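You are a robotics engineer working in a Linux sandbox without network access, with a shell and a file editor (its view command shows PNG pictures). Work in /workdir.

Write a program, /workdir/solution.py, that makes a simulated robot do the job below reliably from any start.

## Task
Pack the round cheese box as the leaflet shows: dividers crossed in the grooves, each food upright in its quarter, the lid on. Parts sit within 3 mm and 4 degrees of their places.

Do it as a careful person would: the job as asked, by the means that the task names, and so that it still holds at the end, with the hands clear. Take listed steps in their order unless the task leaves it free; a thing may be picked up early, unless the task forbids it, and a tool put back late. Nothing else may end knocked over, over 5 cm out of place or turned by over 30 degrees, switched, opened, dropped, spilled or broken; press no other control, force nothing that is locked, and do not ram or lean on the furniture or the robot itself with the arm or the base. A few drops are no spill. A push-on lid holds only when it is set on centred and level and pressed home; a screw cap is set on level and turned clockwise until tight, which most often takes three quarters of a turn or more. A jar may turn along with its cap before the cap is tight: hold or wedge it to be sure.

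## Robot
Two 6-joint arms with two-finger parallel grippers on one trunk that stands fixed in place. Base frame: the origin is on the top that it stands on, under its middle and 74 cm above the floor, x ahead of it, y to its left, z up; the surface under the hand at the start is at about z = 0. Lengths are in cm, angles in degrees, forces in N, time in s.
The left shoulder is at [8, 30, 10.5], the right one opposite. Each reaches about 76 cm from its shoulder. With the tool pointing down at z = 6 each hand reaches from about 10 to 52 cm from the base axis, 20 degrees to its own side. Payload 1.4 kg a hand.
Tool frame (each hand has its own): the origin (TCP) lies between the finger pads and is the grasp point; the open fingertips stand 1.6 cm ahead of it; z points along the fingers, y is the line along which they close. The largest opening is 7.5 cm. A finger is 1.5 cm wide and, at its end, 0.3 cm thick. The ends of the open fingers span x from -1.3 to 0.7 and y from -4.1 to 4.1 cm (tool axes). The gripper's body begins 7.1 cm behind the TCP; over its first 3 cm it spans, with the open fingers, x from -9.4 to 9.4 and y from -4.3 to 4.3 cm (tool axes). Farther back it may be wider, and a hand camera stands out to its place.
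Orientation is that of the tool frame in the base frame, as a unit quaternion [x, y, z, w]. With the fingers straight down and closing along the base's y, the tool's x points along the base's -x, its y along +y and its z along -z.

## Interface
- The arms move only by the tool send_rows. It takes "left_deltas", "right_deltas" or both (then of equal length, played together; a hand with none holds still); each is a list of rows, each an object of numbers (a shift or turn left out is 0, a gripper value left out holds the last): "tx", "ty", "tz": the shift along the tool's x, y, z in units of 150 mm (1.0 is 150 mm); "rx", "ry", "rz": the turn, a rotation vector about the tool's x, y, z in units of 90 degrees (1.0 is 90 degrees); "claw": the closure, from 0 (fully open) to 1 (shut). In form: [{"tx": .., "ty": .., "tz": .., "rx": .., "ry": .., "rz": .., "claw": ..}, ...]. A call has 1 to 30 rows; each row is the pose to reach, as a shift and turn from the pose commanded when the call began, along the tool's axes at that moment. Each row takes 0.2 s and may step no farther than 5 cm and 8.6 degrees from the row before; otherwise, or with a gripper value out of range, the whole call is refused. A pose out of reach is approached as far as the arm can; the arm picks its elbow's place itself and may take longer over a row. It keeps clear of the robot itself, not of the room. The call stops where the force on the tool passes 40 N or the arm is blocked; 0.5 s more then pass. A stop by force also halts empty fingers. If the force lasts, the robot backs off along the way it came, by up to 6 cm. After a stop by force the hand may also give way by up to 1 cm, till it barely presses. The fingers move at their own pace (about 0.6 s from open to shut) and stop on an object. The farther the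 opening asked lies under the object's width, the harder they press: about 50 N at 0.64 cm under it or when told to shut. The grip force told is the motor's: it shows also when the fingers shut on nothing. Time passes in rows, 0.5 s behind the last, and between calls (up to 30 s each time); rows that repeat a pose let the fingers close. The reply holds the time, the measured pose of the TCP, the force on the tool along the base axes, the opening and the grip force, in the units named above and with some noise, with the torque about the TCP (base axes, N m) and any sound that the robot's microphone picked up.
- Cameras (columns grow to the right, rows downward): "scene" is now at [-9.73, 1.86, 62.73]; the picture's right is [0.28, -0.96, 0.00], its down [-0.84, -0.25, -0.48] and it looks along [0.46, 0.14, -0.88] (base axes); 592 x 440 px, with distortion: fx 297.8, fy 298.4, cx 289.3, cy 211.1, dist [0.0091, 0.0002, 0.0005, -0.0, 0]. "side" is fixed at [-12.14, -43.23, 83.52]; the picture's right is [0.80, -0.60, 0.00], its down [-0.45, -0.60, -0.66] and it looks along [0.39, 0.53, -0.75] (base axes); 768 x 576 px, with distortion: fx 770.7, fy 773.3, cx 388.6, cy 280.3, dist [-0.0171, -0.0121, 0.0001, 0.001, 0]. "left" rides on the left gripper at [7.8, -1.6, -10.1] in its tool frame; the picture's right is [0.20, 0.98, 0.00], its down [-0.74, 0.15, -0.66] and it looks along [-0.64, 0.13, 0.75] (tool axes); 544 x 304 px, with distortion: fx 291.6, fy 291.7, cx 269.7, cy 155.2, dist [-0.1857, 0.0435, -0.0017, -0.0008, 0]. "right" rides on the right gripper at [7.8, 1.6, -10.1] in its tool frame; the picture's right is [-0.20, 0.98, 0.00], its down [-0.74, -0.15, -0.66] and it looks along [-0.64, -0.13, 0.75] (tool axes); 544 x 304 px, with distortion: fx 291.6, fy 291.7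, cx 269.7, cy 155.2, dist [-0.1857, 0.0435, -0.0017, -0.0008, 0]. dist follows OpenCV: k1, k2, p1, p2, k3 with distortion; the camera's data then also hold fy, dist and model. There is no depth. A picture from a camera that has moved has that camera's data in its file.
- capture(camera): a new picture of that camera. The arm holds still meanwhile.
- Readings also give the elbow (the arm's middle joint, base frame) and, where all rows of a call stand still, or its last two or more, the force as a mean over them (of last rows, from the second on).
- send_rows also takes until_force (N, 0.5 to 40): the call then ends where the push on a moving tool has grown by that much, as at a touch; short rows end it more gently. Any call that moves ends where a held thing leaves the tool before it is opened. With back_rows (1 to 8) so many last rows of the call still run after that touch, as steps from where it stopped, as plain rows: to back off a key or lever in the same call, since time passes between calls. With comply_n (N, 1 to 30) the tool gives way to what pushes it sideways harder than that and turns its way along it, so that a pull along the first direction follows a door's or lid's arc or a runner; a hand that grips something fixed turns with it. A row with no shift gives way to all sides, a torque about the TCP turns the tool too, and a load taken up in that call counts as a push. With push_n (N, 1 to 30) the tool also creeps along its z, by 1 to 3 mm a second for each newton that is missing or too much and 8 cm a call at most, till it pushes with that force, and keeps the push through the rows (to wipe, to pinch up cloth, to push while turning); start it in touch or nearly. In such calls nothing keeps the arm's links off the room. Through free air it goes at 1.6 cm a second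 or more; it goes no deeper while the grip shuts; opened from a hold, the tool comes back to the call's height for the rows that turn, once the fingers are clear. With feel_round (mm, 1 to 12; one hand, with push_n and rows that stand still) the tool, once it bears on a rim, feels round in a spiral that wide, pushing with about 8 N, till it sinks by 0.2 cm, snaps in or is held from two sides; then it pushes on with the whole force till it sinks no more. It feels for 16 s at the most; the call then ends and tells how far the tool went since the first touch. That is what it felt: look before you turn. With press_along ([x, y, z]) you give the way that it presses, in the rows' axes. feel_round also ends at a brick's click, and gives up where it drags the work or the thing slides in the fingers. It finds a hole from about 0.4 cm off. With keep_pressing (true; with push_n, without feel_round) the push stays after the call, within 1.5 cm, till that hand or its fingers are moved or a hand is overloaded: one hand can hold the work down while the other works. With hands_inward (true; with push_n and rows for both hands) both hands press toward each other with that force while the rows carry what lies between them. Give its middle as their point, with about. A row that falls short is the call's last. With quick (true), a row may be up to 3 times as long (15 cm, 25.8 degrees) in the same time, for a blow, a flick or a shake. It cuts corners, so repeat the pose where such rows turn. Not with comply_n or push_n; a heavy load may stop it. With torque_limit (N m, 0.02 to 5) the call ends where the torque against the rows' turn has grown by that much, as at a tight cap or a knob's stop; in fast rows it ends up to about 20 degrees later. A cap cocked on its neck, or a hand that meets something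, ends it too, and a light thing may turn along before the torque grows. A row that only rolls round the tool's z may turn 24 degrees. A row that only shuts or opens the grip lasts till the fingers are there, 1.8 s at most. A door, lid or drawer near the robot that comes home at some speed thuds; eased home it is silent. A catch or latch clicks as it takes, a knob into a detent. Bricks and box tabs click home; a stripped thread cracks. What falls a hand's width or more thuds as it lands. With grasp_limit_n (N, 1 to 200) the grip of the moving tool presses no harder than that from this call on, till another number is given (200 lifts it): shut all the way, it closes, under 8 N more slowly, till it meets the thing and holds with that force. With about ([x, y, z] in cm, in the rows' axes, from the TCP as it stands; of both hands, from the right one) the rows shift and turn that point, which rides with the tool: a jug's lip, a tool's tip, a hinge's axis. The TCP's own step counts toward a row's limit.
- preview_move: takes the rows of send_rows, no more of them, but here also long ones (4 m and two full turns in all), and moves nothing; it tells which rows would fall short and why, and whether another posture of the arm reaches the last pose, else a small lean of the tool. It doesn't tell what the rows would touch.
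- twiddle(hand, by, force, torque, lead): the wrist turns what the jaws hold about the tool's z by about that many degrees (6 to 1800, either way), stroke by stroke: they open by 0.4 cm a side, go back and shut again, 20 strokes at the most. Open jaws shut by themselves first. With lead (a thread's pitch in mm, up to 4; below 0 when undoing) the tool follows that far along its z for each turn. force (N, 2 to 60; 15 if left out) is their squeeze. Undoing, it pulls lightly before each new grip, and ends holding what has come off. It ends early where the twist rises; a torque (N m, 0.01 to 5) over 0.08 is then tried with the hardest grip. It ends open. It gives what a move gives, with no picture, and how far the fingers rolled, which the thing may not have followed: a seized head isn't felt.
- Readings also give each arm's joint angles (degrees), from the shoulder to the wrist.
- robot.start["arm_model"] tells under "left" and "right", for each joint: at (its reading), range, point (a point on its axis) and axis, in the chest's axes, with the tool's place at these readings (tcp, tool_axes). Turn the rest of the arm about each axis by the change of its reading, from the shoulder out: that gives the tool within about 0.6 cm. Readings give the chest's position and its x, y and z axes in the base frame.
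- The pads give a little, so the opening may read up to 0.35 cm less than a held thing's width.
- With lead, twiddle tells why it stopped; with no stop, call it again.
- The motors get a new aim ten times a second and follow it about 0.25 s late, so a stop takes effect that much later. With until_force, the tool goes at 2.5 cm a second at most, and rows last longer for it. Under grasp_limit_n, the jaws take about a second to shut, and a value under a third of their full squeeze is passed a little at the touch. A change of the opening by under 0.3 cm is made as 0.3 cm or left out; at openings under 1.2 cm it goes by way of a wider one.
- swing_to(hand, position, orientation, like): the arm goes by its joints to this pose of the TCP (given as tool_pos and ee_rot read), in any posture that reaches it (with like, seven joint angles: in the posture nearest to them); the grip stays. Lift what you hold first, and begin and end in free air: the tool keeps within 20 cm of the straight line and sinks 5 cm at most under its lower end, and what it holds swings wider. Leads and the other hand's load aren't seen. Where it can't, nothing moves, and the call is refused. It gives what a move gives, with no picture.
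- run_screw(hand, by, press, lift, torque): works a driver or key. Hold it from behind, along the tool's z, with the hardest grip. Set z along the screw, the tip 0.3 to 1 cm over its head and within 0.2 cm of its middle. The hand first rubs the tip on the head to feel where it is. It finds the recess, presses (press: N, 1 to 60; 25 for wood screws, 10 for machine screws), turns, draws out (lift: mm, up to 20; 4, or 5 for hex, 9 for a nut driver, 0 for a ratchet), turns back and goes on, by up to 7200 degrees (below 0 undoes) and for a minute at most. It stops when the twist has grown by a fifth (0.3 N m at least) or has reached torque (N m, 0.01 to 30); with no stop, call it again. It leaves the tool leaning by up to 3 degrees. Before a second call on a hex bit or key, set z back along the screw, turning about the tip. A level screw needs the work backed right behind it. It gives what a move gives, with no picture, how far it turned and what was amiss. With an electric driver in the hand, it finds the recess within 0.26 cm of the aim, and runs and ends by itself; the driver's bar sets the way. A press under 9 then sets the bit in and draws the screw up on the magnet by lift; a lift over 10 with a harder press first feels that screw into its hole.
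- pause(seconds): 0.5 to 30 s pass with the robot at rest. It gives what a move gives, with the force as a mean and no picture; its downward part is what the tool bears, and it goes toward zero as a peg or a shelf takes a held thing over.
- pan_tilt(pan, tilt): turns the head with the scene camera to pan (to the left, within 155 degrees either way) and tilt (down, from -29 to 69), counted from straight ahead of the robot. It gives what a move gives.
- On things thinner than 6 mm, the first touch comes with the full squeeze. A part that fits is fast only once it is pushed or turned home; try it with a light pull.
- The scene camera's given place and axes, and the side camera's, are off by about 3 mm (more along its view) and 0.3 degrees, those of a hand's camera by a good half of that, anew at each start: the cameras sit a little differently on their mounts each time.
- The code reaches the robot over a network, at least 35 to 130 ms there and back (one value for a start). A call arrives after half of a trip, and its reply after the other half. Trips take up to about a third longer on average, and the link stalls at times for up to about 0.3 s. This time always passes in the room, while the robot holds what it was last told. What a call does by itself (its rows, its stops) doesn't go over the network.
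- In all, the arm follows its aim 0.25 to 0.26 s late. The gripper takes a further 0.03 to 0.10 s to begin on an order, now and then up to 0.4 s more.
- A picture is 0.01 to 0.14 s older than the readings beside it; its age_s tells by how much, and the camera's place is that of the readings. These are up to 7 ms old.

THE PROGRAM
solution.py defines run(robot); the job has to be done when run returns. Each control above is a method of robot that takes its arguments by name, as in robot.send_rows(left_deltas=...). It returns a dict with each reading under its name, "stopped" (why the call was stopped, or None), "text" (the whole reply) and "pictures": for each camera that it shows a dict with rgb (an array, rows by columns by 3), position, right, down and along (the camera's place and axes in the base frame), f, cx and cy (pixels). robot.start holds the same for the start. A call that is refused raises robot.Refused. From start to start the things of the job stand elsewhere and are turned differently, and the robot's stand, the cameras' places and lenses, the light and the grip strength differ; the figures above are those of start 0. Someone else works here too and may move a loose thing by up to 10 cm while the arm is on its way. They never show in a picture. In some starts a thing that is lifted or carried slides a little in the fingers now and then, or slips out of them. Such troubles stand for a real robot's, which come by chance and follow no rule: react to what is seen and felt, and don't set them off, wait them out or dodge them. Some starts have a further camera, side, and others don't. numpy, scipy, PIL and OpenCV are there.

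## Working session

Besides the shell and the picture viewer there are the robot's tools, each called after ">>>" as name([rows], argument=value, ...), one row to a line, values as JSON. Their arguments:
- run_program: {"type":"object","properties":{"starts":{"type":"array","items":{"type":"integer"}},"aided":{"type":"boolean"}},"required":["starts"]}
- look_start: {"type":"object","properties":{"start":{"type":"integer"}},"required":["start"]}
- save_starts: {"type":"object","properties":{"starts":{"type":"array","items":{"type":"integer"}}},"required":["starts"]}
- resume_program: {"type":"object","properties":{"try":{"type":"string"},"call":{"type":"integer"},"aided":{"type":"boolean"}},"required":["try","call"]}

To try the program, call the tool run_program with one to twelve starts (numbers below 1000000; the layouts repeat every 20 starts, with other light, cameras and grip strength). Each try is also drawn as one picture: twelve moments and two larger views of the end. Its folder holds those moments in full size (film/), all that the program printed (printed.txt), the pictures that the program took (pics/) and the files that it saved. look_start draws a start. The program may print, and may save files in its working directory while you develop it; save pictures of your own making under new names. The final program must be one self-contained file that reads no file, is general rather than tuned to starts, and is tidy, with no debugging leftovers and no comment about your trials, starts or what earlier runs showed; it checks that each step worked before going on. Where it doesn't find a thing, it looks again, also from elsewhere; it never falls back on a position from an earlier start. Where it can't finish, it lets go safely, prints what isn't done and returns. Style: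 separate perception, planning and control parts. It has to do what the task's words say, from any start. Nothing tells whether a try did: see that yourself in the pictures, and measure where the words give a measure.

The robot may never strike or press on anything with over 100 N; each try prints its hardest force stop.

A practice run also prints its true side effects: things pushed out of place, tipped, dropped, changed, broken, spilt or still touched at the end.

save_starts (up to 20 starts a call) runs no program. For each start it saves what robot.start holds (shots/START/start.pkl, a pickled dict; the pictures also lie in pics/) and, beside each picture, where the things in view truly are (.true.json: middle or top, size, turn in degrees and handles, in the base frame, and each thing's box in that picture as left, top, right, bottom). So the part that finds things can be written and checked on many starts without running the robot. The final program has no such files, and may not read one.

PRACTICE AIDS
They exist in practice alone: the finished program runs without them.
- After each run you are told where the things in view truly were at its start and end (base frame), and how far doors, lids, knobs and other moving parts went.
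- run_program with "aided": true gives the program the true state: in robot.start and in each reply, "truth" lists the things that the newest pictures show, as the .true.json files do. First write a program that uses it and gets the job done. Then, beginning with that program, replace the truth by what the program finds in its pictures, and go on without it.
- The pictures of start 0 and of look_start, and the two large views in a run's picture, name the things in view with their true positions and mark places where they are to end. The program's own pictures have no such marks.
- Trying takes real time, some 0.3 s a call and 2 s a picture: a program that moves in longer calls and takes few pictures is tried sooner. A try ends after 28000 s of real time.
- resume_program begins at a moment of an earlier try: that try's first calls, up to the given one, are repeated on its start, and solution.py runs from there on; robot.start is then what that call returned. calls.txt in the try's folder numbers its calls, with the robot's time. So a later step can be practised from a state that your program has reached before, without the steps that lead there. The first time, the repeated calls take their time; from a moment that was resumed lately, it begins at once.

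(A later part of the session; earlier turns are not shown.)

```bash
cd /workdir; cat src/p2_perception.py
```

```text
# ======================================================================================
# Perception: finding a shape in one picture
# ======================================================================================

TONE_MIX = np.array([[0.3, 1, 0], [0.55, -1, 1], [0.15, 0, -1]], np.float32)
GAMMA = 2.4

Fit = namedtuple("Fit", "pose information pull edges_seen edges_found colour")


class View:
    """One picture, with its lens and a mask of the pixels that the robot itself doesn't cover."""

    def __init__(self, camera, picture):
        self.camera, self.read_pose = camera, read_camera(picture)
        self.focal = np.array([picture["f"], picture.get("fy", picture["f"])])
        self.centre = np.array([picture["cx"], picture["cy"]])
        self.distortion = picture.get("dist", np.zeros(5))
        rgb = picture["rgb"].astype(np.float32)
        self.light = cv2.GaussianBlur(((rgb + 14) / 128) ** GAMMA, (0, 0), 0.6)
        tone = np.log(cv2.GaussianBlur(rgb, (0, 0), 0.6) + 20) @ TONE_MIX
        wood = tone[::4, ::4][(tone[::4, ::4] > (4.2, 0.1, 0.2)).all(-1)]
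        self.tone = tone - (np.median(wood, 0) if len(wood) > 200 else np.float32((5.0, 0.2, 0.3)))
        self.burnt = cv2.blur((rgb[..., [1, 0, 1]] > 246).astype(np.float32), (3, 3))
        self.free = np.zeros(rgb.shape[:2], np.uint8)
        self.free[2:-2, 2:-2] = 1

    def project(self, T, points):
        q = apply(T, points)
        depth = np.maximum(q[..., 2], 0.5)
        x, y = q[..., 0] / depth, q[..., 1] / depth
        k1, k2, p1, p2, k3 = self.distortion
        r2 = np.minimum(x * x + y * y, 4)
        k = 1 + r2 * (k1 + r2 * (k2 + r2 * k3))
        return np.stack([x * k + 2 * p1 * x * y + p2 * (r2 + 2 * x * x),
                         y * k + p1 * (r2 + 2 * y * y) + 2 * p2 * x * y], -1) * self.focal + self.centre

    @staticmethod
    def sample(image, pixels, mode=cv2.INTER_LINEAR):
        flat = pixels.reshape(-1, 2).astype(np.float32)
        rows = np.resize(flat, (len(flat) // 1024 + 1, 1024, 2))
        values = cv2.remap(image, rows, None, mode).reshape((-1,) + image.shape[2:])
        return values[:len(flat)].reshape(pixels.shape[:-1] + image.shape[2:])

    def shows(self, pixels):
        return self.sample(self.free, pixels, cv2.INTER_NEAREST) > 0

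    def hide(self, T, points, margin=4):
        """Mask the convex hull of the points, if they lie before the camera."""
        if apply(T, points)[:, 2].min() > 0.5:
            hull = cv2.convexHull(np.round(self.project(T, points)).astype(np.int32))
            cv2.fillConvexPoly(self.free, hull, 0)
            cv2.polylines(self.free, [hull], True, 0, 2 * margin)

    def normals(self, T, edges):
        """Where the edges lie in the picture, and the unit vectors across them."""
        pixels = self.project(T, edges[:, :3])
        along = self.project(T, edges[:, :3] + 0.01 * edges[:, 3:6]) - pixels
        across = self.project(T, edges[:, :3] + 0.01 * edges[:, 6:9]) - pixels
        normal = unit(along[..., ::-1] * (-1, 1))
        return pixels, normal * np.where(dot(normal, across) < 0, -1, 1)[..., None]


def edge_strength(step, change):
    return np.where(change.any(-1), dot(step, change), np.linalg.norm(step, axis=-1))


def mean_seen(values, seen, unseen=0.25):
    """The mean over the last axis, drawn towards a middling value where little is seen."""
    weights = np.where(seen, 1, 0.35)
    return (np.where(seen, values, unseen) * weights).sum(-1) / np.maximum(weights.sum(-1), 1e-6)


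def edge_score(view, T, edges, span):
    pixels, normal = view.normals(T, edges)
    step = view.sample(view.tone, pixels + span * normal) - view.sample(view.tone, pixels - span * normal)
    return mean_seen(np.clip(edge_strength(step, edges[:, 9:]) / 0.2, -0.5, 1), view.shows(pixels))


def colour_match(view, T, patches):
    pixels = view.project(T, patches[:, :3])
    off = (view.sample(view.tone, pixels) - patches[:, 3:6]) / patches[:, 6:]
    off = np.where((off < 0) & (view.sample(view.burnt, pixels) > 0.3), 0, off)
    return np.exp(-dot(off, off) / 4), view.shows(pixels)


def thinned(rows, count):
    return rows[::max(1, round(len(rows) / count))]


def match_edges(view, T, edges, reach):
    """Look across each edge for the nearest clear step of tone; gives pixels, normals and weights."""
    pixels, normal = view.normals(T, edges)
    offsets = np.arange(-reach - 1.5, reach + 1.6, 0.5)
    line = pixels[:, None] + offsets[:, None] * normal[:, None]
    light = sum(view.sample(view.light, line + k * normal[:, None, ::-1] * (-1, 1)) for k in (-1.2, 0, 1.2))
    profile = light / (light.mean(1, keepdims=True) + 1e-4) @ TONE_MIX / GAMMA
    strength = edge_strength(profile[:, 4:] - profile[:, :-4], edges[:, None, 9:])
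    before, at, after, offsets = strength[:, :-2], strength[:, 1:-1], strength[:, 2:], offsets[3:-3]
    peaks = (at >= before) & (at > after) & view.shows(line[:, 3:-3])
    appeal = peaks * np.sqrt(np.maximum(at, 0)) * np.exp(-0.5 * (offsets / reach) ** 2)
    best = np.arange(len(edges)), appeal.argmax(1)
    shift = offsets[best[1]] + 0.25 * (before - after)[best] / np.minimum((before - 2 * at + after)[best], -1e-6)
    weight = np.clip((at[best] - 0.025) / 0.08, 0, 1) * (appeal[best] > 0)
    return pixels + (shift * (weight > 0))[:, None] * normal, normal, weight


class Search:
    """Finds a thing near its expected pose in the camera's frame.

    spread is the covariance of that pose, as a twist in the thing's frame. unblocked tells
    which of some points in that frame no other thing hides.
    """

    def __init__(self, view, thing, expected, spread, unblocked):
        self.view, self.thing, self.unblocked = view, thing, unblocked
        self.expected, self.spread, self.root = expected, spread, np.linalg.cholesky(spread)
        points = thing.edges(invert(expected)[:3, 3])[:, :3]
        pixels = view.project(self.pose_at(np.vstack([np.zeros(6), self.root.T])), points)
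        self.in_view = view.shows(pixels[0])
        self.in_view[self.in_view] = unblocked(points[self.in_view])
        self.blur = np.sqrt(np.median(((pixels[1:] - pixels[0]) ** 2).sum((0, 2))))  # in pixels

    def pose_at(self, x):
        return self.expected @ twist(x)

    def model(self, T):
        eye = invert(T)[:3, 3]
        return [rows[self.unblocked(rows[:, :3])] for rows in (self.thing.edges(eye), self.thing.patches(eye))]

    def rough(self, random):
        """A likely twist, by sampling ever closer round the best poses so far."""
        edges, patches = self.model(self.expected)
        edges, root, blur = thinned(edges, 90), self.root, self.blur
        best, step = np.zeros((1, 6)), 1.4
        while step * blur > 2.5:
            draws = best[random.integers(len(best), size=700)] + step * random.standard_normal((700, 6))
            draws = np.vstack([best, draws])
            T = self.pose_at(draws @ root.T)
            score = (edge_score(self.view, T, edges, np.clip(step * blur / 5, 1.5, 4))
                     + 0.6 * mean_seen(*colour_match(self.view, T, patches)) - 0.004 * dot(draws, draws))
            best, step = draws[np.argsort(-score)[:12]], step * 0.45
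        return root @ best[0]

    def refine(self, x):
        """Fit the edges robustly, starting from the twist x."""
        view, prior = self.view, np.linalg.inv(self.spread)
        for reach in (5, 4, 3, 2, 2):
            edges, patches = self.model(self.pose_at(x))
            edges = edges[view.shows(view.project(self.pose_at(x), edges[:, :3]))]
            if len(edges) < 12:
                return None
            target, normal, weight = match_edges(view, self.pose_at(x), edges, reach)
            nudged = self.pose_at(x) @ twist(np.vstack([np.zeros(6), 1e-3 * np.eye(6)]))
            offsets = dot(view.project(nudged, edges[:, :3]) - target, normal)
            residual, J, step = offsets[0], (offsets[1:] - offsets[0]).T / 1e-3, np.zeros(6)
            for scale in np.geomspace(reach, max(0.6, reach / 5), 8):
                weighted = J.T * weight / (1 + ((residual + J @ step) / scale) ** 2) ** 2 / max(1, scale) ** 2
                step = -np.linalg.solve(weighted @ J + prior, weighted @ residual + prior @ x)
            x, residual = untwist(twist(x) @ twist(step)), residual + J @ step
        match, seen = colour_match(view, self.pose_at(x), patches)
        return Fit(self.pose_at(x), weighted @ J, -weighted @ residual, len(edges),
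                   np.mean(np.minimum(2 * weight, 1) * (np.abs(residual) < 1)),
                   match[seen].mean() if seen.sum() > 2 else np.nan)

    def run(self, random):
        """The best fit, or None if too little of the thing is in view to judge."""
        if self.in_view.sum() < 16 or self.in_view.mean() < min(0.3, self.blur / 40):
            return None
        unmoved = self.refine(np.zeros(6))
        moved = [self.refine(x) for x in (self.rough(random), self.rough(random)) if x.any()]
        return max(filter(None, [unmoved, *moved]), default=None,
                   key=lambda fit: fit_merit(fit) + 0.04 * (fit is unmoved))


def fit_merit(fit):
    return fit.edges_found + 0.5 * np.nan_to_num(fit.colour, nan=0.4)


def is_sound(fit):
    return fit is not None and fit.edges_found > 0.45 and not fit.colour < 0.3


def scan(view, world, thing, posture, spots, count):
    """The likeliest of the spots for the thing to rest on, as level poses; world is seen from the camera."""
    eye = invert(world)[:3, 3]
    spots = spots[view.shows(view.project(world, spots + Z))]
    if not len(spots):
        return []
    away = pose(about(Z, heading(spots - eye) - 90), spots)
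    typical_eye = np.median(apply(invert(away), eye[None]), 0)
    shortlist = []
    for turn in pose(about(Z, np.array(posture.yaws))):
        model_eye = apply(invert(turn @ posture.pose), typical_eye)[0]
        T = world @ away @ turn @ posture.pose
        colour = mean_seen(*colour_match(view, T, thing.patches(model_eye)), unseen=0.1)
        keep = np.argsort(-colour)[:3000 // len(posture.yaws)]
        edges = thinned(thing.edges(model_eye), 80)
        span = max(1.6, 0.25 * view.focal[0] / np.linalg.norm(typical_eye))
        shortlist.append((away[keep] @ turn, colour[keep] + edge_score(view, T[keep], edges, span)))
    T, scores = map(np.concatenate, zip(*shortlist))
    T, found = T[np.argsort(-scores)], []
    while len(T) and len(found) < count:
        found.append(T[0])
        apart = np.linalg.norm(T[:, :3, 3] - T[0, :3, 3], axis=1) > 2.5
        T = T[apart | (T[:, :3, 0] @ T[0, :3, 0] < 0.5)]
    return found


def find_trays(view, world):
    """Outlines of the trays on the table, and their bare spots as rows of x, y and free radius."""
    cell = 0.5
    x, y = np.meshgrid(np.arange(0, 60, cell), np.arange(-50, 80, cell), indexing="ij")
    pixels = view.project(world, np.stack([x, y, 0 * x + TRAY_FLOOR], -1))
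    tone = view.sample(view.tone, pixels)
    blue = ((tone[..., 1] < -0.15) & (tone[..., 2] < -0.2) & view.shows(pixels)).astype(np.uint8)
    count, labels = cv2.connectedComponents(cv2.morphologyEx(blue, cv2.MORPH_OPEN, np.ones((2, 2), np.uint8)))
    outlines = [cv2.convexHull(np.c_[x[labels == k], y[labels == k]].astype(np.float32))
                for k in range(1, count) if (labels == k).sum() > 240]
    room = cv2.distanceTransform(blue, cv2.DIST_L2, 5) * cell
    return outlines, np.stack([x, y, room], -1)[room > 0]


# ======================================================================================
# Perception: the belief about where everything truly is
# ======================================================================================

NUDGED = np.array([0.5, 0.5, 0, 0, 0, 2])        # how far a resting thing may have been pushed, in level axes
WEDGED = np.array([0.03, 0.03, 0.3, 1, 1, 0.2])  # how far a divider or the lid may stand proud of its seat
SLIPPED = np.array([0.2, 0, 0.6, 0, 5, 0])       # how far a held thing may have slid, in the tool's axes


class Belief:
    """An extended Kalman filter over the things' poses and the errors of the arms and cameras.

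    The arms' readings are off by degrees, so each picture of a thing also calibrates the arm
    that took it. A thing's pose is kept relative to its carrier: the table (None), the box or
    a hand. Methods that take x work on a stack of states, which gives their derivatives.
    """

    PLAY = np.array([0.08, 0.08, 0.1, 0.15, 0.25, 0.25])  # joint errors that change as the arm moves

    def __init__(self, start, linkages):
        self.linkages = linkages
        self.mean, self.cov, self.slots = np.zeros(0), np.zeros((0, 0)), {}
        self.carrier, self.anchor, self.lost, self.dropped_at = {}, {}, set(), {}
        self.reading = {hand: read_tool(start, hand) for hand in HANDS}
        self.opening = {hand: start[hand + "_grip_width"] for hand in HANDS}
        self.head = read_camera(start["pictures"]["scene"])
        self.reset("scene", [0.3, 0.3, 0.5, 0.3, 0.3, 0.3])
        for hand in HANDS:
            self.reset((hand, "offset"), [1, 1, 1.2, 2, 3, 3.5])
            self.reset((hand, "flex"), [0.01, 0.1, 0.15, 0.4, 0.6, 0.3], [0, 0.1, 0.2, 0.6, 1, 0.5])
            self.reset((hand, "play"), self.PLAY)
            self.reset((hand, "shift"), [1, 1, 1])
            self.reset((hand, "mount"), [0.17, 0.17, 0.2, 0.2, 0.2, 0.2])

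    @contextmanager
    def supposing(self):
        """Whatever is changed within this block is undone at its end."""
        saved = {name: copy(value) for name, value in vars(self).items()}
        yield
        vars(self).update(saved)

    def reset(self, key, sigma, mean=0.0):
        if key not in self.slots:
            self.slots[key] = slice(len(self.mean), len(self.mean) + len(sigma))
            self.mean, self.cov = np.pad(self.mean, (0, len(sigma))), np.pad(self.cov, (0, len(sigma)))
        slot = self.slots[key]
        self.mean[slot], self.cov[slot], self.cov[:, slot] = mean, 0, 0
        self.loosen(key, sigma)

    def loosen(self, key, sigma):
        self.cov[self.slots[key], self.slots[key]] += np.diag(np.square(sigma))

    def spread(self, thing, sigma):
        """As a covariance in the thing's frame, errors given in the axes of its hand, or else in level axes."""
        T = self.place(thing)
        if self.carrier[thing] in HANDS:
            frame = invert(T) @ self.tool(self.carrier[thing])
        else:
            frame = invert(T) @ pose(p=apply(T, Z[None] * thing.height / 2)[0])
        root = untwist(frame @ twist(1e-3 * np.diag(sigma)) @ invert(frame)) / 1e-3
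        return root.T @ root

    def unsettle(self, thing, sigma):
        self.cov[self.slots[thing], self.slots[thing]] += self.spread(thing, sigma)

    def value(self, key, x):
        return (self.mean if x is None else x)[..., self.slots[key]]

    def note_reading(self, hand, reading):
        step = untwist(invert(self.reading[hand]) @ reading)
        kept = np.exp(-(np.linalg.norm(step[:3]) + np.linalg.norm(step[3:]) / 3) / 12)
        slot = self.slots[hand, "play"]
        self.mean[slot] *= kept
        self.cov[slot] *= kept
        self.cov[:, slot] *= kept
        self.loosen((hand, "play"), self.PLAY * np.sqrt(1 - kept ** 2))
        self.reading[hand] = reading

    def tool(self, hand, x=None, reading=None):
        """The true pose of the tool."""
        T = self.reading[hand] if reading is None else reading
        errors = (self.value((hand, "offset"), x) + self.value((hand, "play"), x)
                  + self.value((hand, "flex"), x) * self.linkages[hand].gravity(T))
        return pose(p=self.value((hand, "shift"), x)) @ self.linkages[hand].turned(T, errors)

    def reading_for(self, hand, target, rounds=4):
        """What the arm reads when its tool truly is at the target."""
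        reading = target
        for _ in range(rounds):
            reading = reading @ invert(self.tool(hand, reading=reading)) @ target
        return reading

    def camera(self, name, x=None):
        if name == "scene":
            return self.head @ twist(self.value("scene", x))
        return self.tool(name, x) @ self.linkages[name].mount @ twist(self.value((name, "mount"), x))

    def place(self, item, x=None):
        """The true pose of the table (None), a hand or a thing."""
        if item is None:
            return np.eye(4)
        if item in HANDS:
            return self.tool(item, x)
        return self.place(self.carrier[item], x) @ self.anchor[item] @ twist(self.value(item, x))

    def relative(self, item, to, x=None):
        return invert(self.place(to, x)) @ self.place(item, x)

    def things(self):
        """The things whose places are known."""
        return [thing for thing, carrier in self.carrier.items() if not {thing, carrier} & self.lost]

    def load(self, hand):
        return next((thing for thing in self.things() if self.carrier[thing] == hand), None)

    def put(self, thing, T, sigma, carrier=None):
        """Begin anew with the thing at the pose T on its carrier."""
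        self.anchor[thing], self.carrier[thing] = T, carrier
        self.reset(thing, sigma)
        self.lost.discard(thing)

    def forget(self, thing):
        """The thing, and so what it carries, has to be searched for."""
        if self.carrier.get(thing) in HANDS:
            self.hand_over(thing, None)
            self.dropped_at[thing] = self.place(thing)[:3, 3]
        self.lost.add(thing)

    def swap(self, a, b):
        for table in (self.slots, self.anchor, self.carrier):
            table[a], table[b] = table[b], table[a]

    def hand_over(self, thing, carrier, sigma=np.zeros(6), turn=np.eye(4)):
        """The thing moves with the carrier from now on; its frame is turned and then trusted to sigma."""
        anchor, J = self.linearise(lambda x: self.relative(thing, carrier, x) @ turn)
        change = np.eye(len(self.mean))
        change[self.slots[thing]] = J
        self.cov = change @ self.cov @ change.T
        self.carrier[thing], self.anchor[thing], self.mean[self.slots[thing]] = carrier, anchor, 0
        self.unsettle(thing, sigma)

    def linearise(self, function):
        T = function(self.mean + np.vstack([0 * self.mean, 1e-4 * np.eye(len(self.mean))]))
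        return T[0], untwist(invert(T[0]) @ T[1:]).T / 1e-4

    def fuse(self, function, measured, information, pull=np.zeros(6), noise=np.zeros((6, 6))):
        """Take in a measurement of the pose function(x), given in information form."""
        before = self.mean
        for _ in range(3):
            T, J = self.linearise(lambda x: invert(measured) @ function(x))
            error = untwist(T) + J @ (before - self.mean)
            gain = self.cov @ J.T @ np.linalg.inv(np.eye(6) + information @ (J @ self.cov @ J.T + noise))
            self.mean = before + gain @ (pull - information @ error)
        self.cov = self.cov - gain @ information @ J @ self.cov
        self.cov = (self.cov + self.cov.T) / 2

    def constrain(self, thing, to, measured, sigma, frame=np.eye(4)):
        """Take in that a frame on the thing has this pose relative to a carrier; sigma may be infinite."""
        self.fuse(lambda x: self.relative(thing, to, x) @ frame, measured, np.diag(np.array(sigma, float) ** -2))


class Vision:
    """Takes pictures and feeds what they show into the belief."""

    def __init__(self, robot, belief):
        self.robot, self.belief = robot, belief
        self.random = np.random.default_rng(0)
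        self.trays, self.bare = [], np.zeros((0, 3))
        self.mistaken = []  # things, each with a point at which it only seemed to be

    def capture(self, camera):
        return self.view(camera, self.robot.capture(camera=camera)["pictures"][camera])

    def overview(self):
        """A picture from the head, from which the trays are mapped."""
        view = self.capture("scene")
        self.trays, self.bare = find_trays(view, invert(self.belief.camera("scene")))
        return view

    def spots(self, thing):
        """Where the thing may rest: on the table and its trays or, after a fall, on top of the box."""
        x, y = grid(np.arange(6, 58, 0.6), np.arange(-42, 72, 0.6))
        spots = np.c_[x, y, 0 * x + TRAY_FLOOR / 2]
        for box in self.belief.carrier:
            if isinstance(box, Box) and thing in self.belief.dropped_at:
                over = np.linalg.norm(spots - self.belief.place(box)[:3, 3], axis=1) < box.radius
                spots = np.vstack([spots, spots[over] + box.rib_top * Z])
        return spots

    def bare_spots(self, part):
        """Spots on the trays with room for the part to stand."""
        return self.bare[self.bare[:, 2] > part.radius + 0.8] * (1, 1, 0) + TRAY_FLOOR * Z

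    def view(self, camera, picture):
        belief, view = self.belief, View(camera, picture)
        if camera in HANDS:
            belief.note_reading(camera, view.read_pose @ invert(belief.linkages[camera].mount))
        else:
            belief.head = view.read_pose
        world = invert(belief.camera(camera))
        for hand in HANDS:
            T = world @ belief.tool(hand)
            for finger in finger_corners(FINGER[:, 0], belief.opening[hand]):
                for sections in zip(finger, finger[1:]):
                    view.hide(T, np.vstack(sections), 5 if hand == camera else 3)
            view.hide(T, PALM)
            centres, radii = belief.linkages[hand].balls(belief.tool(hand))
            shown = radii > (4 if hand == camera else 1)
            for centre, radius in zip(apply(world, centres)[shown], radii[shown]):
                view.hide(pose(p=centre), spokes(12) * radius * 0.9, 1)
        return view

    def unblocked(self, view, thing, T):
        """A test for points of the thing at the true pose T: does no other thing hide them?"""
        belief = self.belief
        eye = belief.camera(view.camera)[:3, 3]
        others = [(other, invert(belief.place(other))) for other in belief.things()
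                  if other is not thing and not isinstance(other, Leaflet)]
        steps = np.arange(0.5, 14, 0.3)[:, None]

        def test(points):
            points = apply(T, points)
            rays = points[:, None] + unit(eye - points)[:, None] * steps
            clear = np.ones(len(points), bool)
            for other, frame in others:
                local = apply(frame, rays)
                if len(points) and np.linalg.norm(local[..., :2], axis=-1).min() < other.radius + 0.2:
                    clear &= other.distance(local).min(1) > 0.08
            return clear
        return test

    def noise(self, view, thing, T):
        """Covariance of a fit's error from small faults in the model and the lens, and from a grip's squash."""
        eye = invert(T)[:3, 3]
        distance = np.linalg.norm(eye)
        bias = 0.01 + 0.15 * distance / view.focal[0] + 0.03 * (self.belief.carrier[thing] in HANDS)
        noise = np.diag([1.5 * bias] * 3 + [np.degrees(bias / thing.radius)] * 3) ** 2
        noise[:3, :3] += np.outer(eye, eye) * (bias / thing.radius) ** 2
        return noise

    def search(self, view, thing, doubt=np.zeros(6)):
        belief = self.belief
        expected, J = belief.linearise(lambda x: invert(belief.camera(view.camera, x)) @ belief.place(thing, x))
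        spread = J @ belief.cov @ J.T + self.noise(view, thing, expected) + belief.spread(thing, doubt)
        return Search(view, thing, expected, spread, self.unblocked(view, thing, belief.place(thing)))

    def observe(self, view, thing, doubt=np.zeros(6)):
        """Update the belief from the picture. True: seen; False: not there; None: out of view.

        doubt is how far the thing may have shifted unnoticed; it counts only if the picture says so.
        """
        belief, search = self.belief, self.search(view, thing, doubt)
        in_passing = not doubt.any() and search.blur > 5
        fit = None if in_passing and search.in_view.mean() < 0.75 else search.run(self.random)
        if fit is None:
            return None
        off = untwist(invert(search.expected) @ fit.pose)

        def surprise(spread):
            return off @ np.linalg.solve(np.eye(6) + fit.information @ spread, fit.information @ off)

        if not is_sound(fit) or surprise(search.spread) > 40:
            return False
        if surprise(search.spread - belief.spread(thing, doubt)) > surprise(search.spread) + 10:
            belief.unsettle(thing, doubt)
        belief.fuse(lambda x: invert(belief.camera(view.camera, x)) @ belief.place(thing, x),
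                    fit.pose, fit.information, fit.pull, self.noise(view, thing, fit.pose))
        return True

    def assume(self, thing, T, posture, leaning):
        """Believe that the thing is in this posture on T: leaning as T does, or else level on the ground."""
        belief, spot = self.belief, (float(T[0, 3]), float(T[1, 3]))
        if not isinstance(thing, Part):
            z, z_sigma = 0, 0.02
        elif any(cv2.pointPolygonTest(tray, spot, True) > 1 for tray in self.trays):
            z, z_sigma = TRAY_FLOOR, 0.03
        else:
            z, z_sigma = TRAY_FLOOR / 2, TRAY_FLOOR / 2
        yaw, yaw_sigma = heading(T[:, 0]), 4 if len(posture.yaws) > 1 else 0.01
        if isinstance(thing, Box):
            yaw = heading(belief.place(thing)[:, 0]) if thing in belief.carrier else -90
        if leaning:
            belief.put(thing, T, posture.lean)
        else:
            belief.put(thing, pose(about(Z, yaw), (*spot, z)), [0.6, 0.6, z_sigma, 0.1, 0.1, yaw_sigma])
        belief.hand_over(thing, None, turn=posture.pose)

    def discover(self, view, thing, spots):
        """Look for the thing on those of the spots that no known thing takes up; False if it isn't there.

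        A part that has been seen before may have fallen since, so it is also tried leaning and lying.
        A food that has toppled points away from where it stood, which counts if both its ends look alike.
        """
        belief, world = self.belief, invert(self.belief.camera(view.camera))
        fallen = isinstance(thing, Part) and thing in belief.carrier
        taken = [(other, invert(belief.place(other))) for other in belief.things() if other is not thing]
        options = []
        for toppled, posture in enumerate(thing.postures() if fallen else thing.postures()[:1]):
            for T in scan(view, world, thing, posture, spots, 5):
                middle = apply(T @ posture.pose, Z[None] * thing.height / 2)
                room = 0 if toppled or T[2, 3] > 1 else 0.3 * thing.height
                if any(other.distance(apply(frame, middle))[0] < room for other, frame in taken):
                    continue
                for leaning in [False] * bool(T[2, 3] < 1) + [True] * fallen:
                    with belief.supposing():
                        self.assume(thing, T, posture, leaning)
                        fit = self.search(view, thing).run(self.random)
                    if is_sound(fit):
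                        away = unit((middle[0] - belief.dropped_at.get(thing, middle[0])) * (1, 1, 0))
                        errors = sum(other is thing and np.linalg.norm(point - middle) < 3 for other, point in self.mistaken)
                        odds = 0.03 * away @ (T @ posture.pose)[:3, 2] - 0.06 * leaning - 0.04 * bool(toppled) - 0.15 * errors
                        options.append((fit_merit(fit) + odds, invert(world) @ fit.pose, posture, leaning))
        if not options:
            return False
        _, T, posture, leaning = max(options, key=lambda option: option[0])
        self.assume(thing, T @ invert(posture.pose), posture, leaning)
        if not self.observe(view, thing, NUDGED / 10):
            belief.forget(thing)
        return thing not in belief.lost

    def notch_height(self, view, divider):
        """Positive if the picture shows a gap in the divider's upper half, negative for the lower."""
        T = invert(self.belief.camera(view.camera)) @ self.belief.place(divider)
        x, z = np.meshgrid(np.r_[-1.4, 1.4, np.arange(-0.4, 0.5, 0.1)], (0.6, 1.1, 1.6, 2.8, 3.3, 3.8))
        tone = view.sample(view.tone, view.project(T, np.stack([x, 0 * x, z], -1)))
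        gap = np.linalg.norm(tone[:, 2:] - tone[:, :2].mean(1, keepdims=True), axis=-1)
        return gap[3:].mean(0).max() - gap[:3].mean(0).max()

    def tell_dividers_apart(self, view, up, down):
        if self.notch_height(view, up) < self.notch_height(view, down):
            self.belief.swap(up, down)

    def find_notch(self, view, divider):
        """Turn the frame of a lying divider end over end, if its notch is on the other edge."""
        if (self.notch_height(view, divider) > 0) != divider.notch_up:
            self.belief.hand_over(divider, None, turn=pose(about(Y, 180), divider.height * Z))

    def find_grooves(self, view, box):
        """Turn the box's frame, by less than 45 degrees, so that its x runs through a pair of grooves."""
        belief = self.belief
        T = invert(belief.camera(view.camera)) @ belief.place(box)
        options = []
        for yaw in np.arange(-45, 45, 0.5):
            turned = T @ pose(about(Z, yaw))
            edges = box.groove_edges(invert(turned)[:3, 3])
            pixels, normal = view.normals(turned, edges)
            step = view.sample(view.tone, pixels + 1.5 * normal) - view.sample(view.tone, pixels - 1.5 * normal)
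            options.append(((np.clip(edge_strength(step, edges[:, 9:]), -0.3, 0.3) * view.shows(pixels)).sum(), yaw))
        support, yaw = max(options)
        if support > np.median(options, 0)[0] + 4:
            belief.hand_over(box, None, [0.05, 0.05, 0, 0, 0, 1], pose(about(Z, yaw)))
            box.grooves_known = True
```

```bash
cd /workdir; cat src/p3_planning.py src/p4_control.py
```

```text
# ======================================================================================
# Planning
# ======================================================================================

HEADROOM = 1.4
CARRY_HEIGHT = Box.height + HEADROOM  # of the lowest point of a hand or of what it carries
JOINT_MARGIN = 4
STAND_OFF = 7  # from which one hand comes in to take a part from the other
LET_GO = 1.4   # by which that other then opens

Grasp = namedtuple("Grasp", "hand grip turn width squeeze score")


def other_hand(hand):
    return HANDS[hand == HANDS[0]]


def mast_distance(points):
    """The head's mast stands at the origin and leans back."""
    return np.minimum(drum_distance(points, 7.0, 0, 11),
                      drum_distance(points + np.multiply.outer(points[..., 2], 0.1 * X), 4.0, 0, 70))


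def lowest(thing, T):
    return apply(T, thing.hull())[..., 2].min()


def blend(count):
    """Fractions of a move, easing in and out; the largest step is about 1.5 / count."""
    s = np.arange(1, count + 1) / count
    return s * s * (3 - 2 * s)


def straight(start, end, step):
    """Poses along a straight line, no more than step apart."""
    move = untwist(invert(start) @ end)
    count = int(1.5 * max(np.linalg.norm(move[:3]) / step, np.linalg.norm(move[3:]) / 4)) + 1
    return start @ twist(np.outer(blend(count), move))


class Planner:
    """Chooses poses and routes for the hands, from the belief."""

    def __init__(self, belief):
        self.belief, self.linkages = belief, belief.linkages
        self.random = np.random.default_rng(0)
        self.variety = 0.0  # how freely it departs from the best choice, which may have failed before

    def rest_pose(self, hand):
        """Out of the other arm's way and of the head's view, without swinging out to the right."""
        yaw, reach, height, pitch = (108, 40, 15, 20) if hand == "left" else (0, 24, 30, 50)
        return tool_pose(self.linkages[hand].base + reach * level(yaw) + height * Z, yaw, pitch)

    def nearest_hand(self, point):
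        return min(HANDS, key=lambda hand: np.linalg.norm(point - self.linkages[hand].base))

    def free_height(self):
        """The height above which nothing is in the way."""
        belief = self.belief
        tops = [apply(belief.place(thing), thing.hull())[:, 2].max() for thing in belief.things()
                if isinstance(thing, Part) and belief.carrier[thing] not in HANDS]
        return max([Box.height, *tops]) + HEADROOM

    def distance(self, points, ignore=()):
        """From the points to the nearest thing."""
        nearest = np.minimum(points[..., 2], mast_distance(points))
        for thing in self.belief.things():
            if thing not in ignore:
                nearest = np.minimum(nearest, thing.distance(apply(invert(self.belief.place(thing)), points)))
        return nearest

    def arm_gap(self, hand, T, other_pose, fingers=finger_edges(MAX_OPENING)[::9]):
        return ball_gap(*self.linkages[hand].balls(T, fingers),
                        *self.linkages[other_hand(hand)].balls(other_pose, fingers))

    def clearance(self, hand, T, opening, ignore=()):
        """The least gap from the arm, its foot left out, to the things that it doesn't hold."""
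        centres, radii = self.linkages[hand].balls(T, finger_edges(opening))
        return (self.distance(centres[..., 1:, :], [*ignore, self.belief.load(hand)]) - radii[1:]).min(-1)

    def freedom(self, hand, T):
        """Positive where the arm can take the true pose T; 1 or more where it can with ease."""
        linkage, reading = self.linkages[hand], self.belief.reading_for(hand, T, rounds=1)
        return np.minimum((linkage.slack(reading) - JOINT_MARGIN) / 12, linkage.self_gap(reading) / 2)

    def strain(self, hand, T):
        """How far the wrist is turned from straight, where the arm is known best."""
        angles = self.linkages[hand].solve(T)[0]
        return np.abs(angles[..., 5]) / 300 + np.abs(angles[..., 4]) / 100

    def opening(self, hand, T, part, width):
        """How wide to open round the part at the tool pose T, sharing the room with its surroundings."""
        plays = np.linspace(*part.play, 8)
        room = [min(play / 2, self.clearance(hand, T, width + play, [part]) + 0.05) for play in plays]
        return width + plays[np.argmax(room)]

    def rate(self, hand, part, place, grips, width):
        """How well the hand can grip or release the part at the place, in each of its turns; -inf if not."""
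        T = place @ part.turns() @ grips[..., None, :, :]
        lifted = raised(T, CARRY_HEIGHT - lowest(part, place))
        freedom = np.minimum(self.freedom(hand, T), self.freedom(hand, lifted))
        score, able = np.full(freedom.shape, -np.inf), freedom > 0
        if able.any():
            T = T[able]
            gap = self.clearance(hand, T, width + part.play[0], [part])
            apart = self.arm_gap(hand, T, self.rest_pose(other_hand(hand)))
            rating = (2 * np.minimum(gap / 0.5, 1) + 0.5 * np.minimum(gap, 1.5) + np.minimum(freedom[able], 1)
                      - self.strain(hand, T) + self.variety * self.random.random(len(T)))
            score[able] = np.where((gap > -0.1) & (apart > 2.5), rating, -np.inf)
        return score

    def best_grasp(self, part, start, grips, onward):
        """The best of the grips with either hand, or None; onward(hand) rates them for what is to follow."""
        options = []
        for hand in HANDS:
            pick = self.rate(hand, part, start, grips.poses, grips.width)
            scores = grips.merits + pick.max(1) + onward(hand)
            k = scores.argmax()
            if np.isfinite(scores[k]):
                turn = part.turns()[pick[k].argmax()]
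                options.append(Grasp(hand, grips.poses[k], turn, grips.width, grips.squeeze, scores[k]))
        return max(options, default=None, key=lambda grasp: grasp.score)

    def grasp(self, part, start, goal):
        """The best way to take the part from the start to the goal with one grip, or None."""
        grips = part.grips()
        return self.best_grasp(part, start, grips,
                               lambda hand: self.rate(hand, part, goal, grips.poses, grips.width).max(1))

    def rescue(self, part, goal):
        """The best way to pick the part up at all, or None; rather with the hand that is far from the goal."""
        start, last = self.belief.place(part), self.nearest_hand(goal[:3, 3])
        grips = part.rescue_grips() if tilt_of(start) > 45 else part.grips()
        return self.best_grasp(part, start, grips, lambda hand: 1.5 * (hand != last))

    def turn_for(self, part, goal):
        """The best of its equal turns in which to bring the held part to the goal, or None."""
        hand = self.belief.carrier[part]
        scores = self.rate(hand, part, goal, self.belief.relative(hand, part), self.belief.opening[hand])
        return part.turns()[scores.argmax()] if np.isfinite(scores.max()) else None

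    def relay(self, part, goal, origin, spots):
        """Where to stand the held part for another grip to take it on: where it came from, or on a spot; or None."""
        ring = spots[:, None] + 2 * Z + np.vstack([spokes(12) * (part.radius + 1), spokes(6) * part.radius / 2])
        spots = spots[self.distance(ring, [part]).min(1) > 1.5]
        reach = np.max([np.linalg.norm(spots - self.linkages[hand].base, axis=1) for hand in HANDS], 0)
        places = list(pose(p=spots[np.argsort(reach)][:40:5]))
        if tilt_of(origin) < 1 and origin[2, 3] < Box.floor:
            places.insert(0, origin)
        return next((place for place in places
                     if self.turn_for(part, place) is not None and self.grasp(part, place, goal)), None)

    def hand_gap(self, hand, T, opening):
        """How far the hand keeps from the other one, shut or letting go, when it is at T in that one's tool frame."""
        other = other_hand(hand)
        gaps = [ball_gap(*self.linkages[hand].housing(T), *self.linkages[other].housing(np.eye(4))) - 2]
        for span in self.belief.opening[other] + np.array([0, LET_GO]):
            gaps += [finger_distance(apply(T, finger_edges(opening)), span).min(-1),
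                     finger_distance(apply(invert(T), finger_edges(span)), opening).min(-1)]
        return np.minimum.reduce(gaps)

    def offers(self, hand):
        """Some poses in which the hand can hold its load out between the arms."""
        x, y, z, yaw, pitch, roll = self.random.uniform((20, -12, 11, -90, -20, -70), (42, 12, 22, 90, 70, 70), (5000, 6)).T
        spot = np.c_[x, y, z]
        T = tool_pose(spot, heading(spot - self.linkages[hand].base) + yaw, pitch, roll)
        T = T[np.minimum(self.freedom(hand, T), self.freedom(hand, T @ pose(p=-STAND_OFF * Z))) > 0.6]
        load = self.belief.load(hand)
        low = apply(T @ self.belief.relative(load, hand), load.hull())[..., 2].min(-1)
        return T[(low > self.free_height()) & (self.clearance(hand, T, MAX_OPENING) > 2.5)]

    def meeting(self, part, goal):
        """Where to hold out the part, and the grasp with which the other hand takes it on towards the goal."""
        giver, grips, turns = self.belief.carrier[part], part.grips(), part.turns()
        taker, offers = other_hand(giver), self.offers(giver)
        onward = np.maximum(self.rate(taker, part, goal, grips.poses, grips.width).max(1), -5)
        takes = self.belief.relative(part, giver) @ turns @ grips.poses[:, None]
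        gap = self.hand_gap(taker, takes, grips.width + part.play[1])
        scores = (grips.merits + onward)[:, None] + 2 * np.minimum(gap, 1.2) + 0.2 * self.random.random(gap.shape)
        for k, turn in np.argwhere(gap > 0.3)[np.argsort(-scores[gap > 0.3])][:20]:
            T = offers @ takes[k, turn]
            ease = np.minimum(self.freedom(taker, T), self.freedom(taker, T @ pose(p=-STAND_OFF * Z)))
            able = (ease > 0.6) & (np.abs(tool_angles(T)[1]) < 72)
            T, offer, ease = T[able], offers[able], ease[able]
            apart = np.minimum(self.arm_gap(taker, T, offer, np.zeros((0, 3))), self.clearance(taker, T, MAX_OPENING))
            rating = (np.minimum(ease, 1.5) + np.minimum(apart, 4) / 2 - T[:, 2, 3] / 15
                      - self.strain(taker, T) - self.strain(giver, offer))
            if (apart > 2.2).any():
                grasp = Grasp(taker, grips.poses[k], turns[turn], grips.width, grips.squeeze, scores[k, turn])
                return offer[np.where(apart > 2.2, rating, -np.inf).argmax()], grasp
        raise Setback(f"the {part.name} can't be brought to its place")

    def viewpoint(self, hand, target, distance, turn, pitch):
        """A tool pose whose camera sees the target beside the fingers, as near to the wish as may be; or None.

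        turn is the wished heading of the view, counted from that of the target from the arm's base.
        """
        linkage = self.linkages[hand]
        yaw = heading(target - linkage.base) + turn
        yaws, pitches, distances = grid(yaw + np.arange(-100.0, 101, 10), pitch + np.arange(-15.0, 21, 5),
                                        distance * np.array([0.9, 1, 1.12, 1.25, 1.4]))
        T = tool_pose((0, 0, 0), yaws, pitches)
        camera = T @ linkage.mount
        T[:, :3, 3] = target - camera[:, :3, 3] - distances[:, None] * (camera[:, :3, :3] @ unit(Z - 0.24 * Y))
        cost = (np.abs(yaws - yaw) / 40 + np.abs(pitches - pitch) / 20 + 4 * np.abs(distances / distance - 1)
                + self.variety * self.random.random(len(T)))
        able = (self.freedom(hand, T) > 0.4) & (T[:, 2, 3] > self.free_height() + TIP[2])
        T, cost = T[able], cost[able]
        links, sizes = linkage.links(T)
        share = np.linspace(0.1, 1, 7)
        sight = (T @ linkage.mount)[:, None, :3, 3] * (1 - share[:, None]) + np.outer(share, target)
        able = ((self.clearance(hand, T, MAX_OPENING) > 1.5)
                & (self.arm_gap(hand, T, self.belief.tool(other_hand(hand))) > 3.5)
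                & (ball_gap(sight, share * distance / 4, links[:, Linkage.UPPER_ARM], sizes[Linkage.UPPER_ARM]) > 0))
        return T[able][cost[able].argmin()] if able.any() else None

    def route(self, hand, end, step):
        """Poses from the hand's place to the end, sweeping round the arm's base, over or past the things."""
        belief, linkage = self.belief, self.linkages[hand]

        def polar(T):
            out, (yaw, pitch, roll) = T[:3, 3] - linkage.base, tool_angles(T)
            return np.array([heading(out), np.hypot(*out[:2]), out[2], wrap(yaw - heading(out)), pitch, roll])

        def poses(c):
            p = linkage.base + level(c[:, 0]) * c[:, 1:2] + np.outer(c[:, 2], Z)
            return tool_pose(p, c[:, 0] + c[:, 3], c[:, 4], c[:, 5])

        a, b, load = polar(belief.tool(hand)), polar(end), belief.load(hand)
        best = None
        for out, up, lean in ((0, 0, 0), (0, 4, 0), (-7, 0, 0), (7, 0, 0), (-7, 5, 0), (7, 5, 0), (0, 9, 15),
                              (-14, 5, 10), (12, 9, 15)):
            def path(s, detour=np.array([0, out, up, 0, 0 if load else lean, 0])):
                return poses(a + np.outer(s, b - a) + np.outer(np.sin(np.pi * s), detour))

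            T = path(np.linspace(0, 1, 31))
            margins = [self.clearance(hand, T, belief.opening[hand]) - 1.2,
                       self.arm_gap(hand, T, belief.tool(other_hand(hand))) - 3,
                       3 * (self.freedom(hand, T) - 0.25)]
            if load:
                margins.append(self.distance(apply(T @ belief.relative(load, hand), load.hull()), [load]).min(-1) - 1)
            short = sum(min(0, m.min() - min(0, m[0], m[-1])) for m in margins)
            if best is None or short > best[0] + 0.1:
                best = short, path, T
            if short > -0.1:
                break
        short, path, T = best
        if short < -1.2:
            raise Setback(f"there is no clear route for the {hand} hand")
        moves = untwist(invert(T[:-1]) @ T[1:])
        pace = max(np.linalg.norm(moves[:, :3], axis=1).max() / step, np.linalg.norm(moves[:, 3:], axis=1).max() / 7)
        return path(blend(int(1.5 * 30 * pace) + 2))


# ======================================================================================
# Control
# ======================================================================================

class Arm:
    """Moves one hand to true poses, by way of the belief's calibration."""

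    STIFFNESS = 6    # N per cm
    LEAST_FELT = 16  # N; the joints' friction hides smaller forces

    def __init__(self, robot, belief, planner, hand):
        self.robot, self.belief, self.planner, self.hand = robot, belief, planner, hand
        self.linkage = belief.linkages[hand]
        self.aim = belief.reading[hand]  # the pose last commanded
        self.span = 0.0                  # the width of what it last closed on

    @property
    def pose(self):
        return self.belief.tool(self.hand)

    @property
    def opening(self):
        return self.belief.opening[self.hand]

    def joints(self, T=None):
        return self.linkage.solve(self.belief.reading[self.hand] if T is None else T)[0]

    def send(self, aims, opening=None, **options):
        """Command up to 30 poses. True if the call ran to its end, False if it stopped at a touch."""
        rows = [dict(zip(("tx", "ty", "tz", "rx", "ry", "rz"), move.tolist()))
                for move in untwist(invert(self.aim) @ aims) / (15, 15, 15, 90, 90, 90)]
        if opening is not None:
            rows[0]["claw"] = float(np.clip(1 - opening / MAX_OPENING, 0, 1))
        try:
            reply = self.robot.send_rows(**{self.hand + "_deltas": rows}, **options)
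        except self.robot.Refused as refusal:
            raise Setback(f"a move of the {self.hand} hand was refused: {refusal}") from None
        for hand in HANDS:
            self.belief.note_reading(hand, read_tool(reply, hand))
            self.belief.opening[hand] = reply[hand + "_grip_width"]
        reading, stopped = self.belief.reading[self.hand], reply["stopped"]
        if stopped and "as much as was asked" in stopped:
            along = unit(aims[-1, :3, 3] - self.aim[:3, 3])
            self.aim = pose(p=along * (dot(reading[:3, 3] - self.aim[:3, 3], along) + 0.3)) @ self.aim
            return False
        if stopped or "out of reach" in reply["text"]:
            self.aim = reading
            raise Setback(f"the {self.hand} hand was stopped: {stopped or 'out of reach'}")
        self.aim = aims[-1]
        return True

    @staticmethod
    def drag(turns):
        """By how much friction keeps the joints behind their command after these turns."""
        return 0.25 * np.tanh(turns / 0.4)

    def aim_for(self, target):
        reading = self.belief.reading_for(self.hand, target)
        return self.linkage.turned(reading, self.drag(self.joints(reading) - self.joints()))

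    def follow(self, aims, **options):
        """Move through free air; what the arm then trails beyond its friction is made up for from now on."""
        before = self.joints()
        for part in np.array_split(np.concatenate([aims, aims[-1:]]), len(aims) // 30 + 1):
            self.send(part, **options)
        lag = self.joints(self.aim) - self.joints() - self.drag(self.joints() - before)
        self.aim = self.linkage.turned(self.aim, -0.3 * np.clip(lag, -2, 2))

    def travel(self, target, **options):
        """Go a long way, round whatever is in between."""
        route = self.planner.route(self.hand, target, 2.6 if self.belief.load(self.hand) else 3.8)
        first, last = invert(self.pose) @ self.aim, invert(target) @ self.aim_for(target)
        self.follow(route @ first @ twist(np.outer(blend(len(route)), untwist(invert(first) @ last))), **options)

    def slide(self, target, step=1.5, **options):
        """Go in a straight line."""
        self.follow(straight(self.aim, self.aim_for(target), step), **options)

    def settle(self, target, tolerance):
        """Work the arm against its friction until it is at the target; height matters less."""
        for _ in range(7):
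            shift, turn = self.pose[:3, 3] - target[:3, 3], untwist(invert(self.pose) @ target)[3:]
            if np.linalg.norm(shift * (1, 1, 0.4)) < tolerance and np.linalg.norm(turn) < 8 * tolerance:
                break
            self.slide(target, 1.0)

    def push(self, target, force):
        """Go straight to the target and so far below it that the soft arm bears on it with this force."""
        aim = self.aim_for(raised(target, -force / self.STIFFNESS))
        self.send(straight(self.aim, aim, 0.5)[:30], until_force=max(force, self.LEAST_FELT))

    def rise(self, height):
        if height > 0.3:
            self.slide(raised(self.pose, height))

    def back_off(self):
        """Open a little, and draw back along the fingers."""
        self.open(self.opening + LET_GO)
        self.slide(self.pose @ pose(p=-STAND_OFF * Z))

    def open(self, opening):
        self.send(np.array([self.aim] * 2), opening)

    def close(self, width, force):
        self.span = width
        self.send(np.array([self.aim] * 7), 0, grasp_limit_n=force)
        for _ in range(3):
            before = self.opening
            self.send(self.aim[None])
            if abs(self.opening - before) < 0.06:
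                break

    def holds(self):
        return max(self.span - 0.6, 0.15) < self.opening < self.span + 0.3
```

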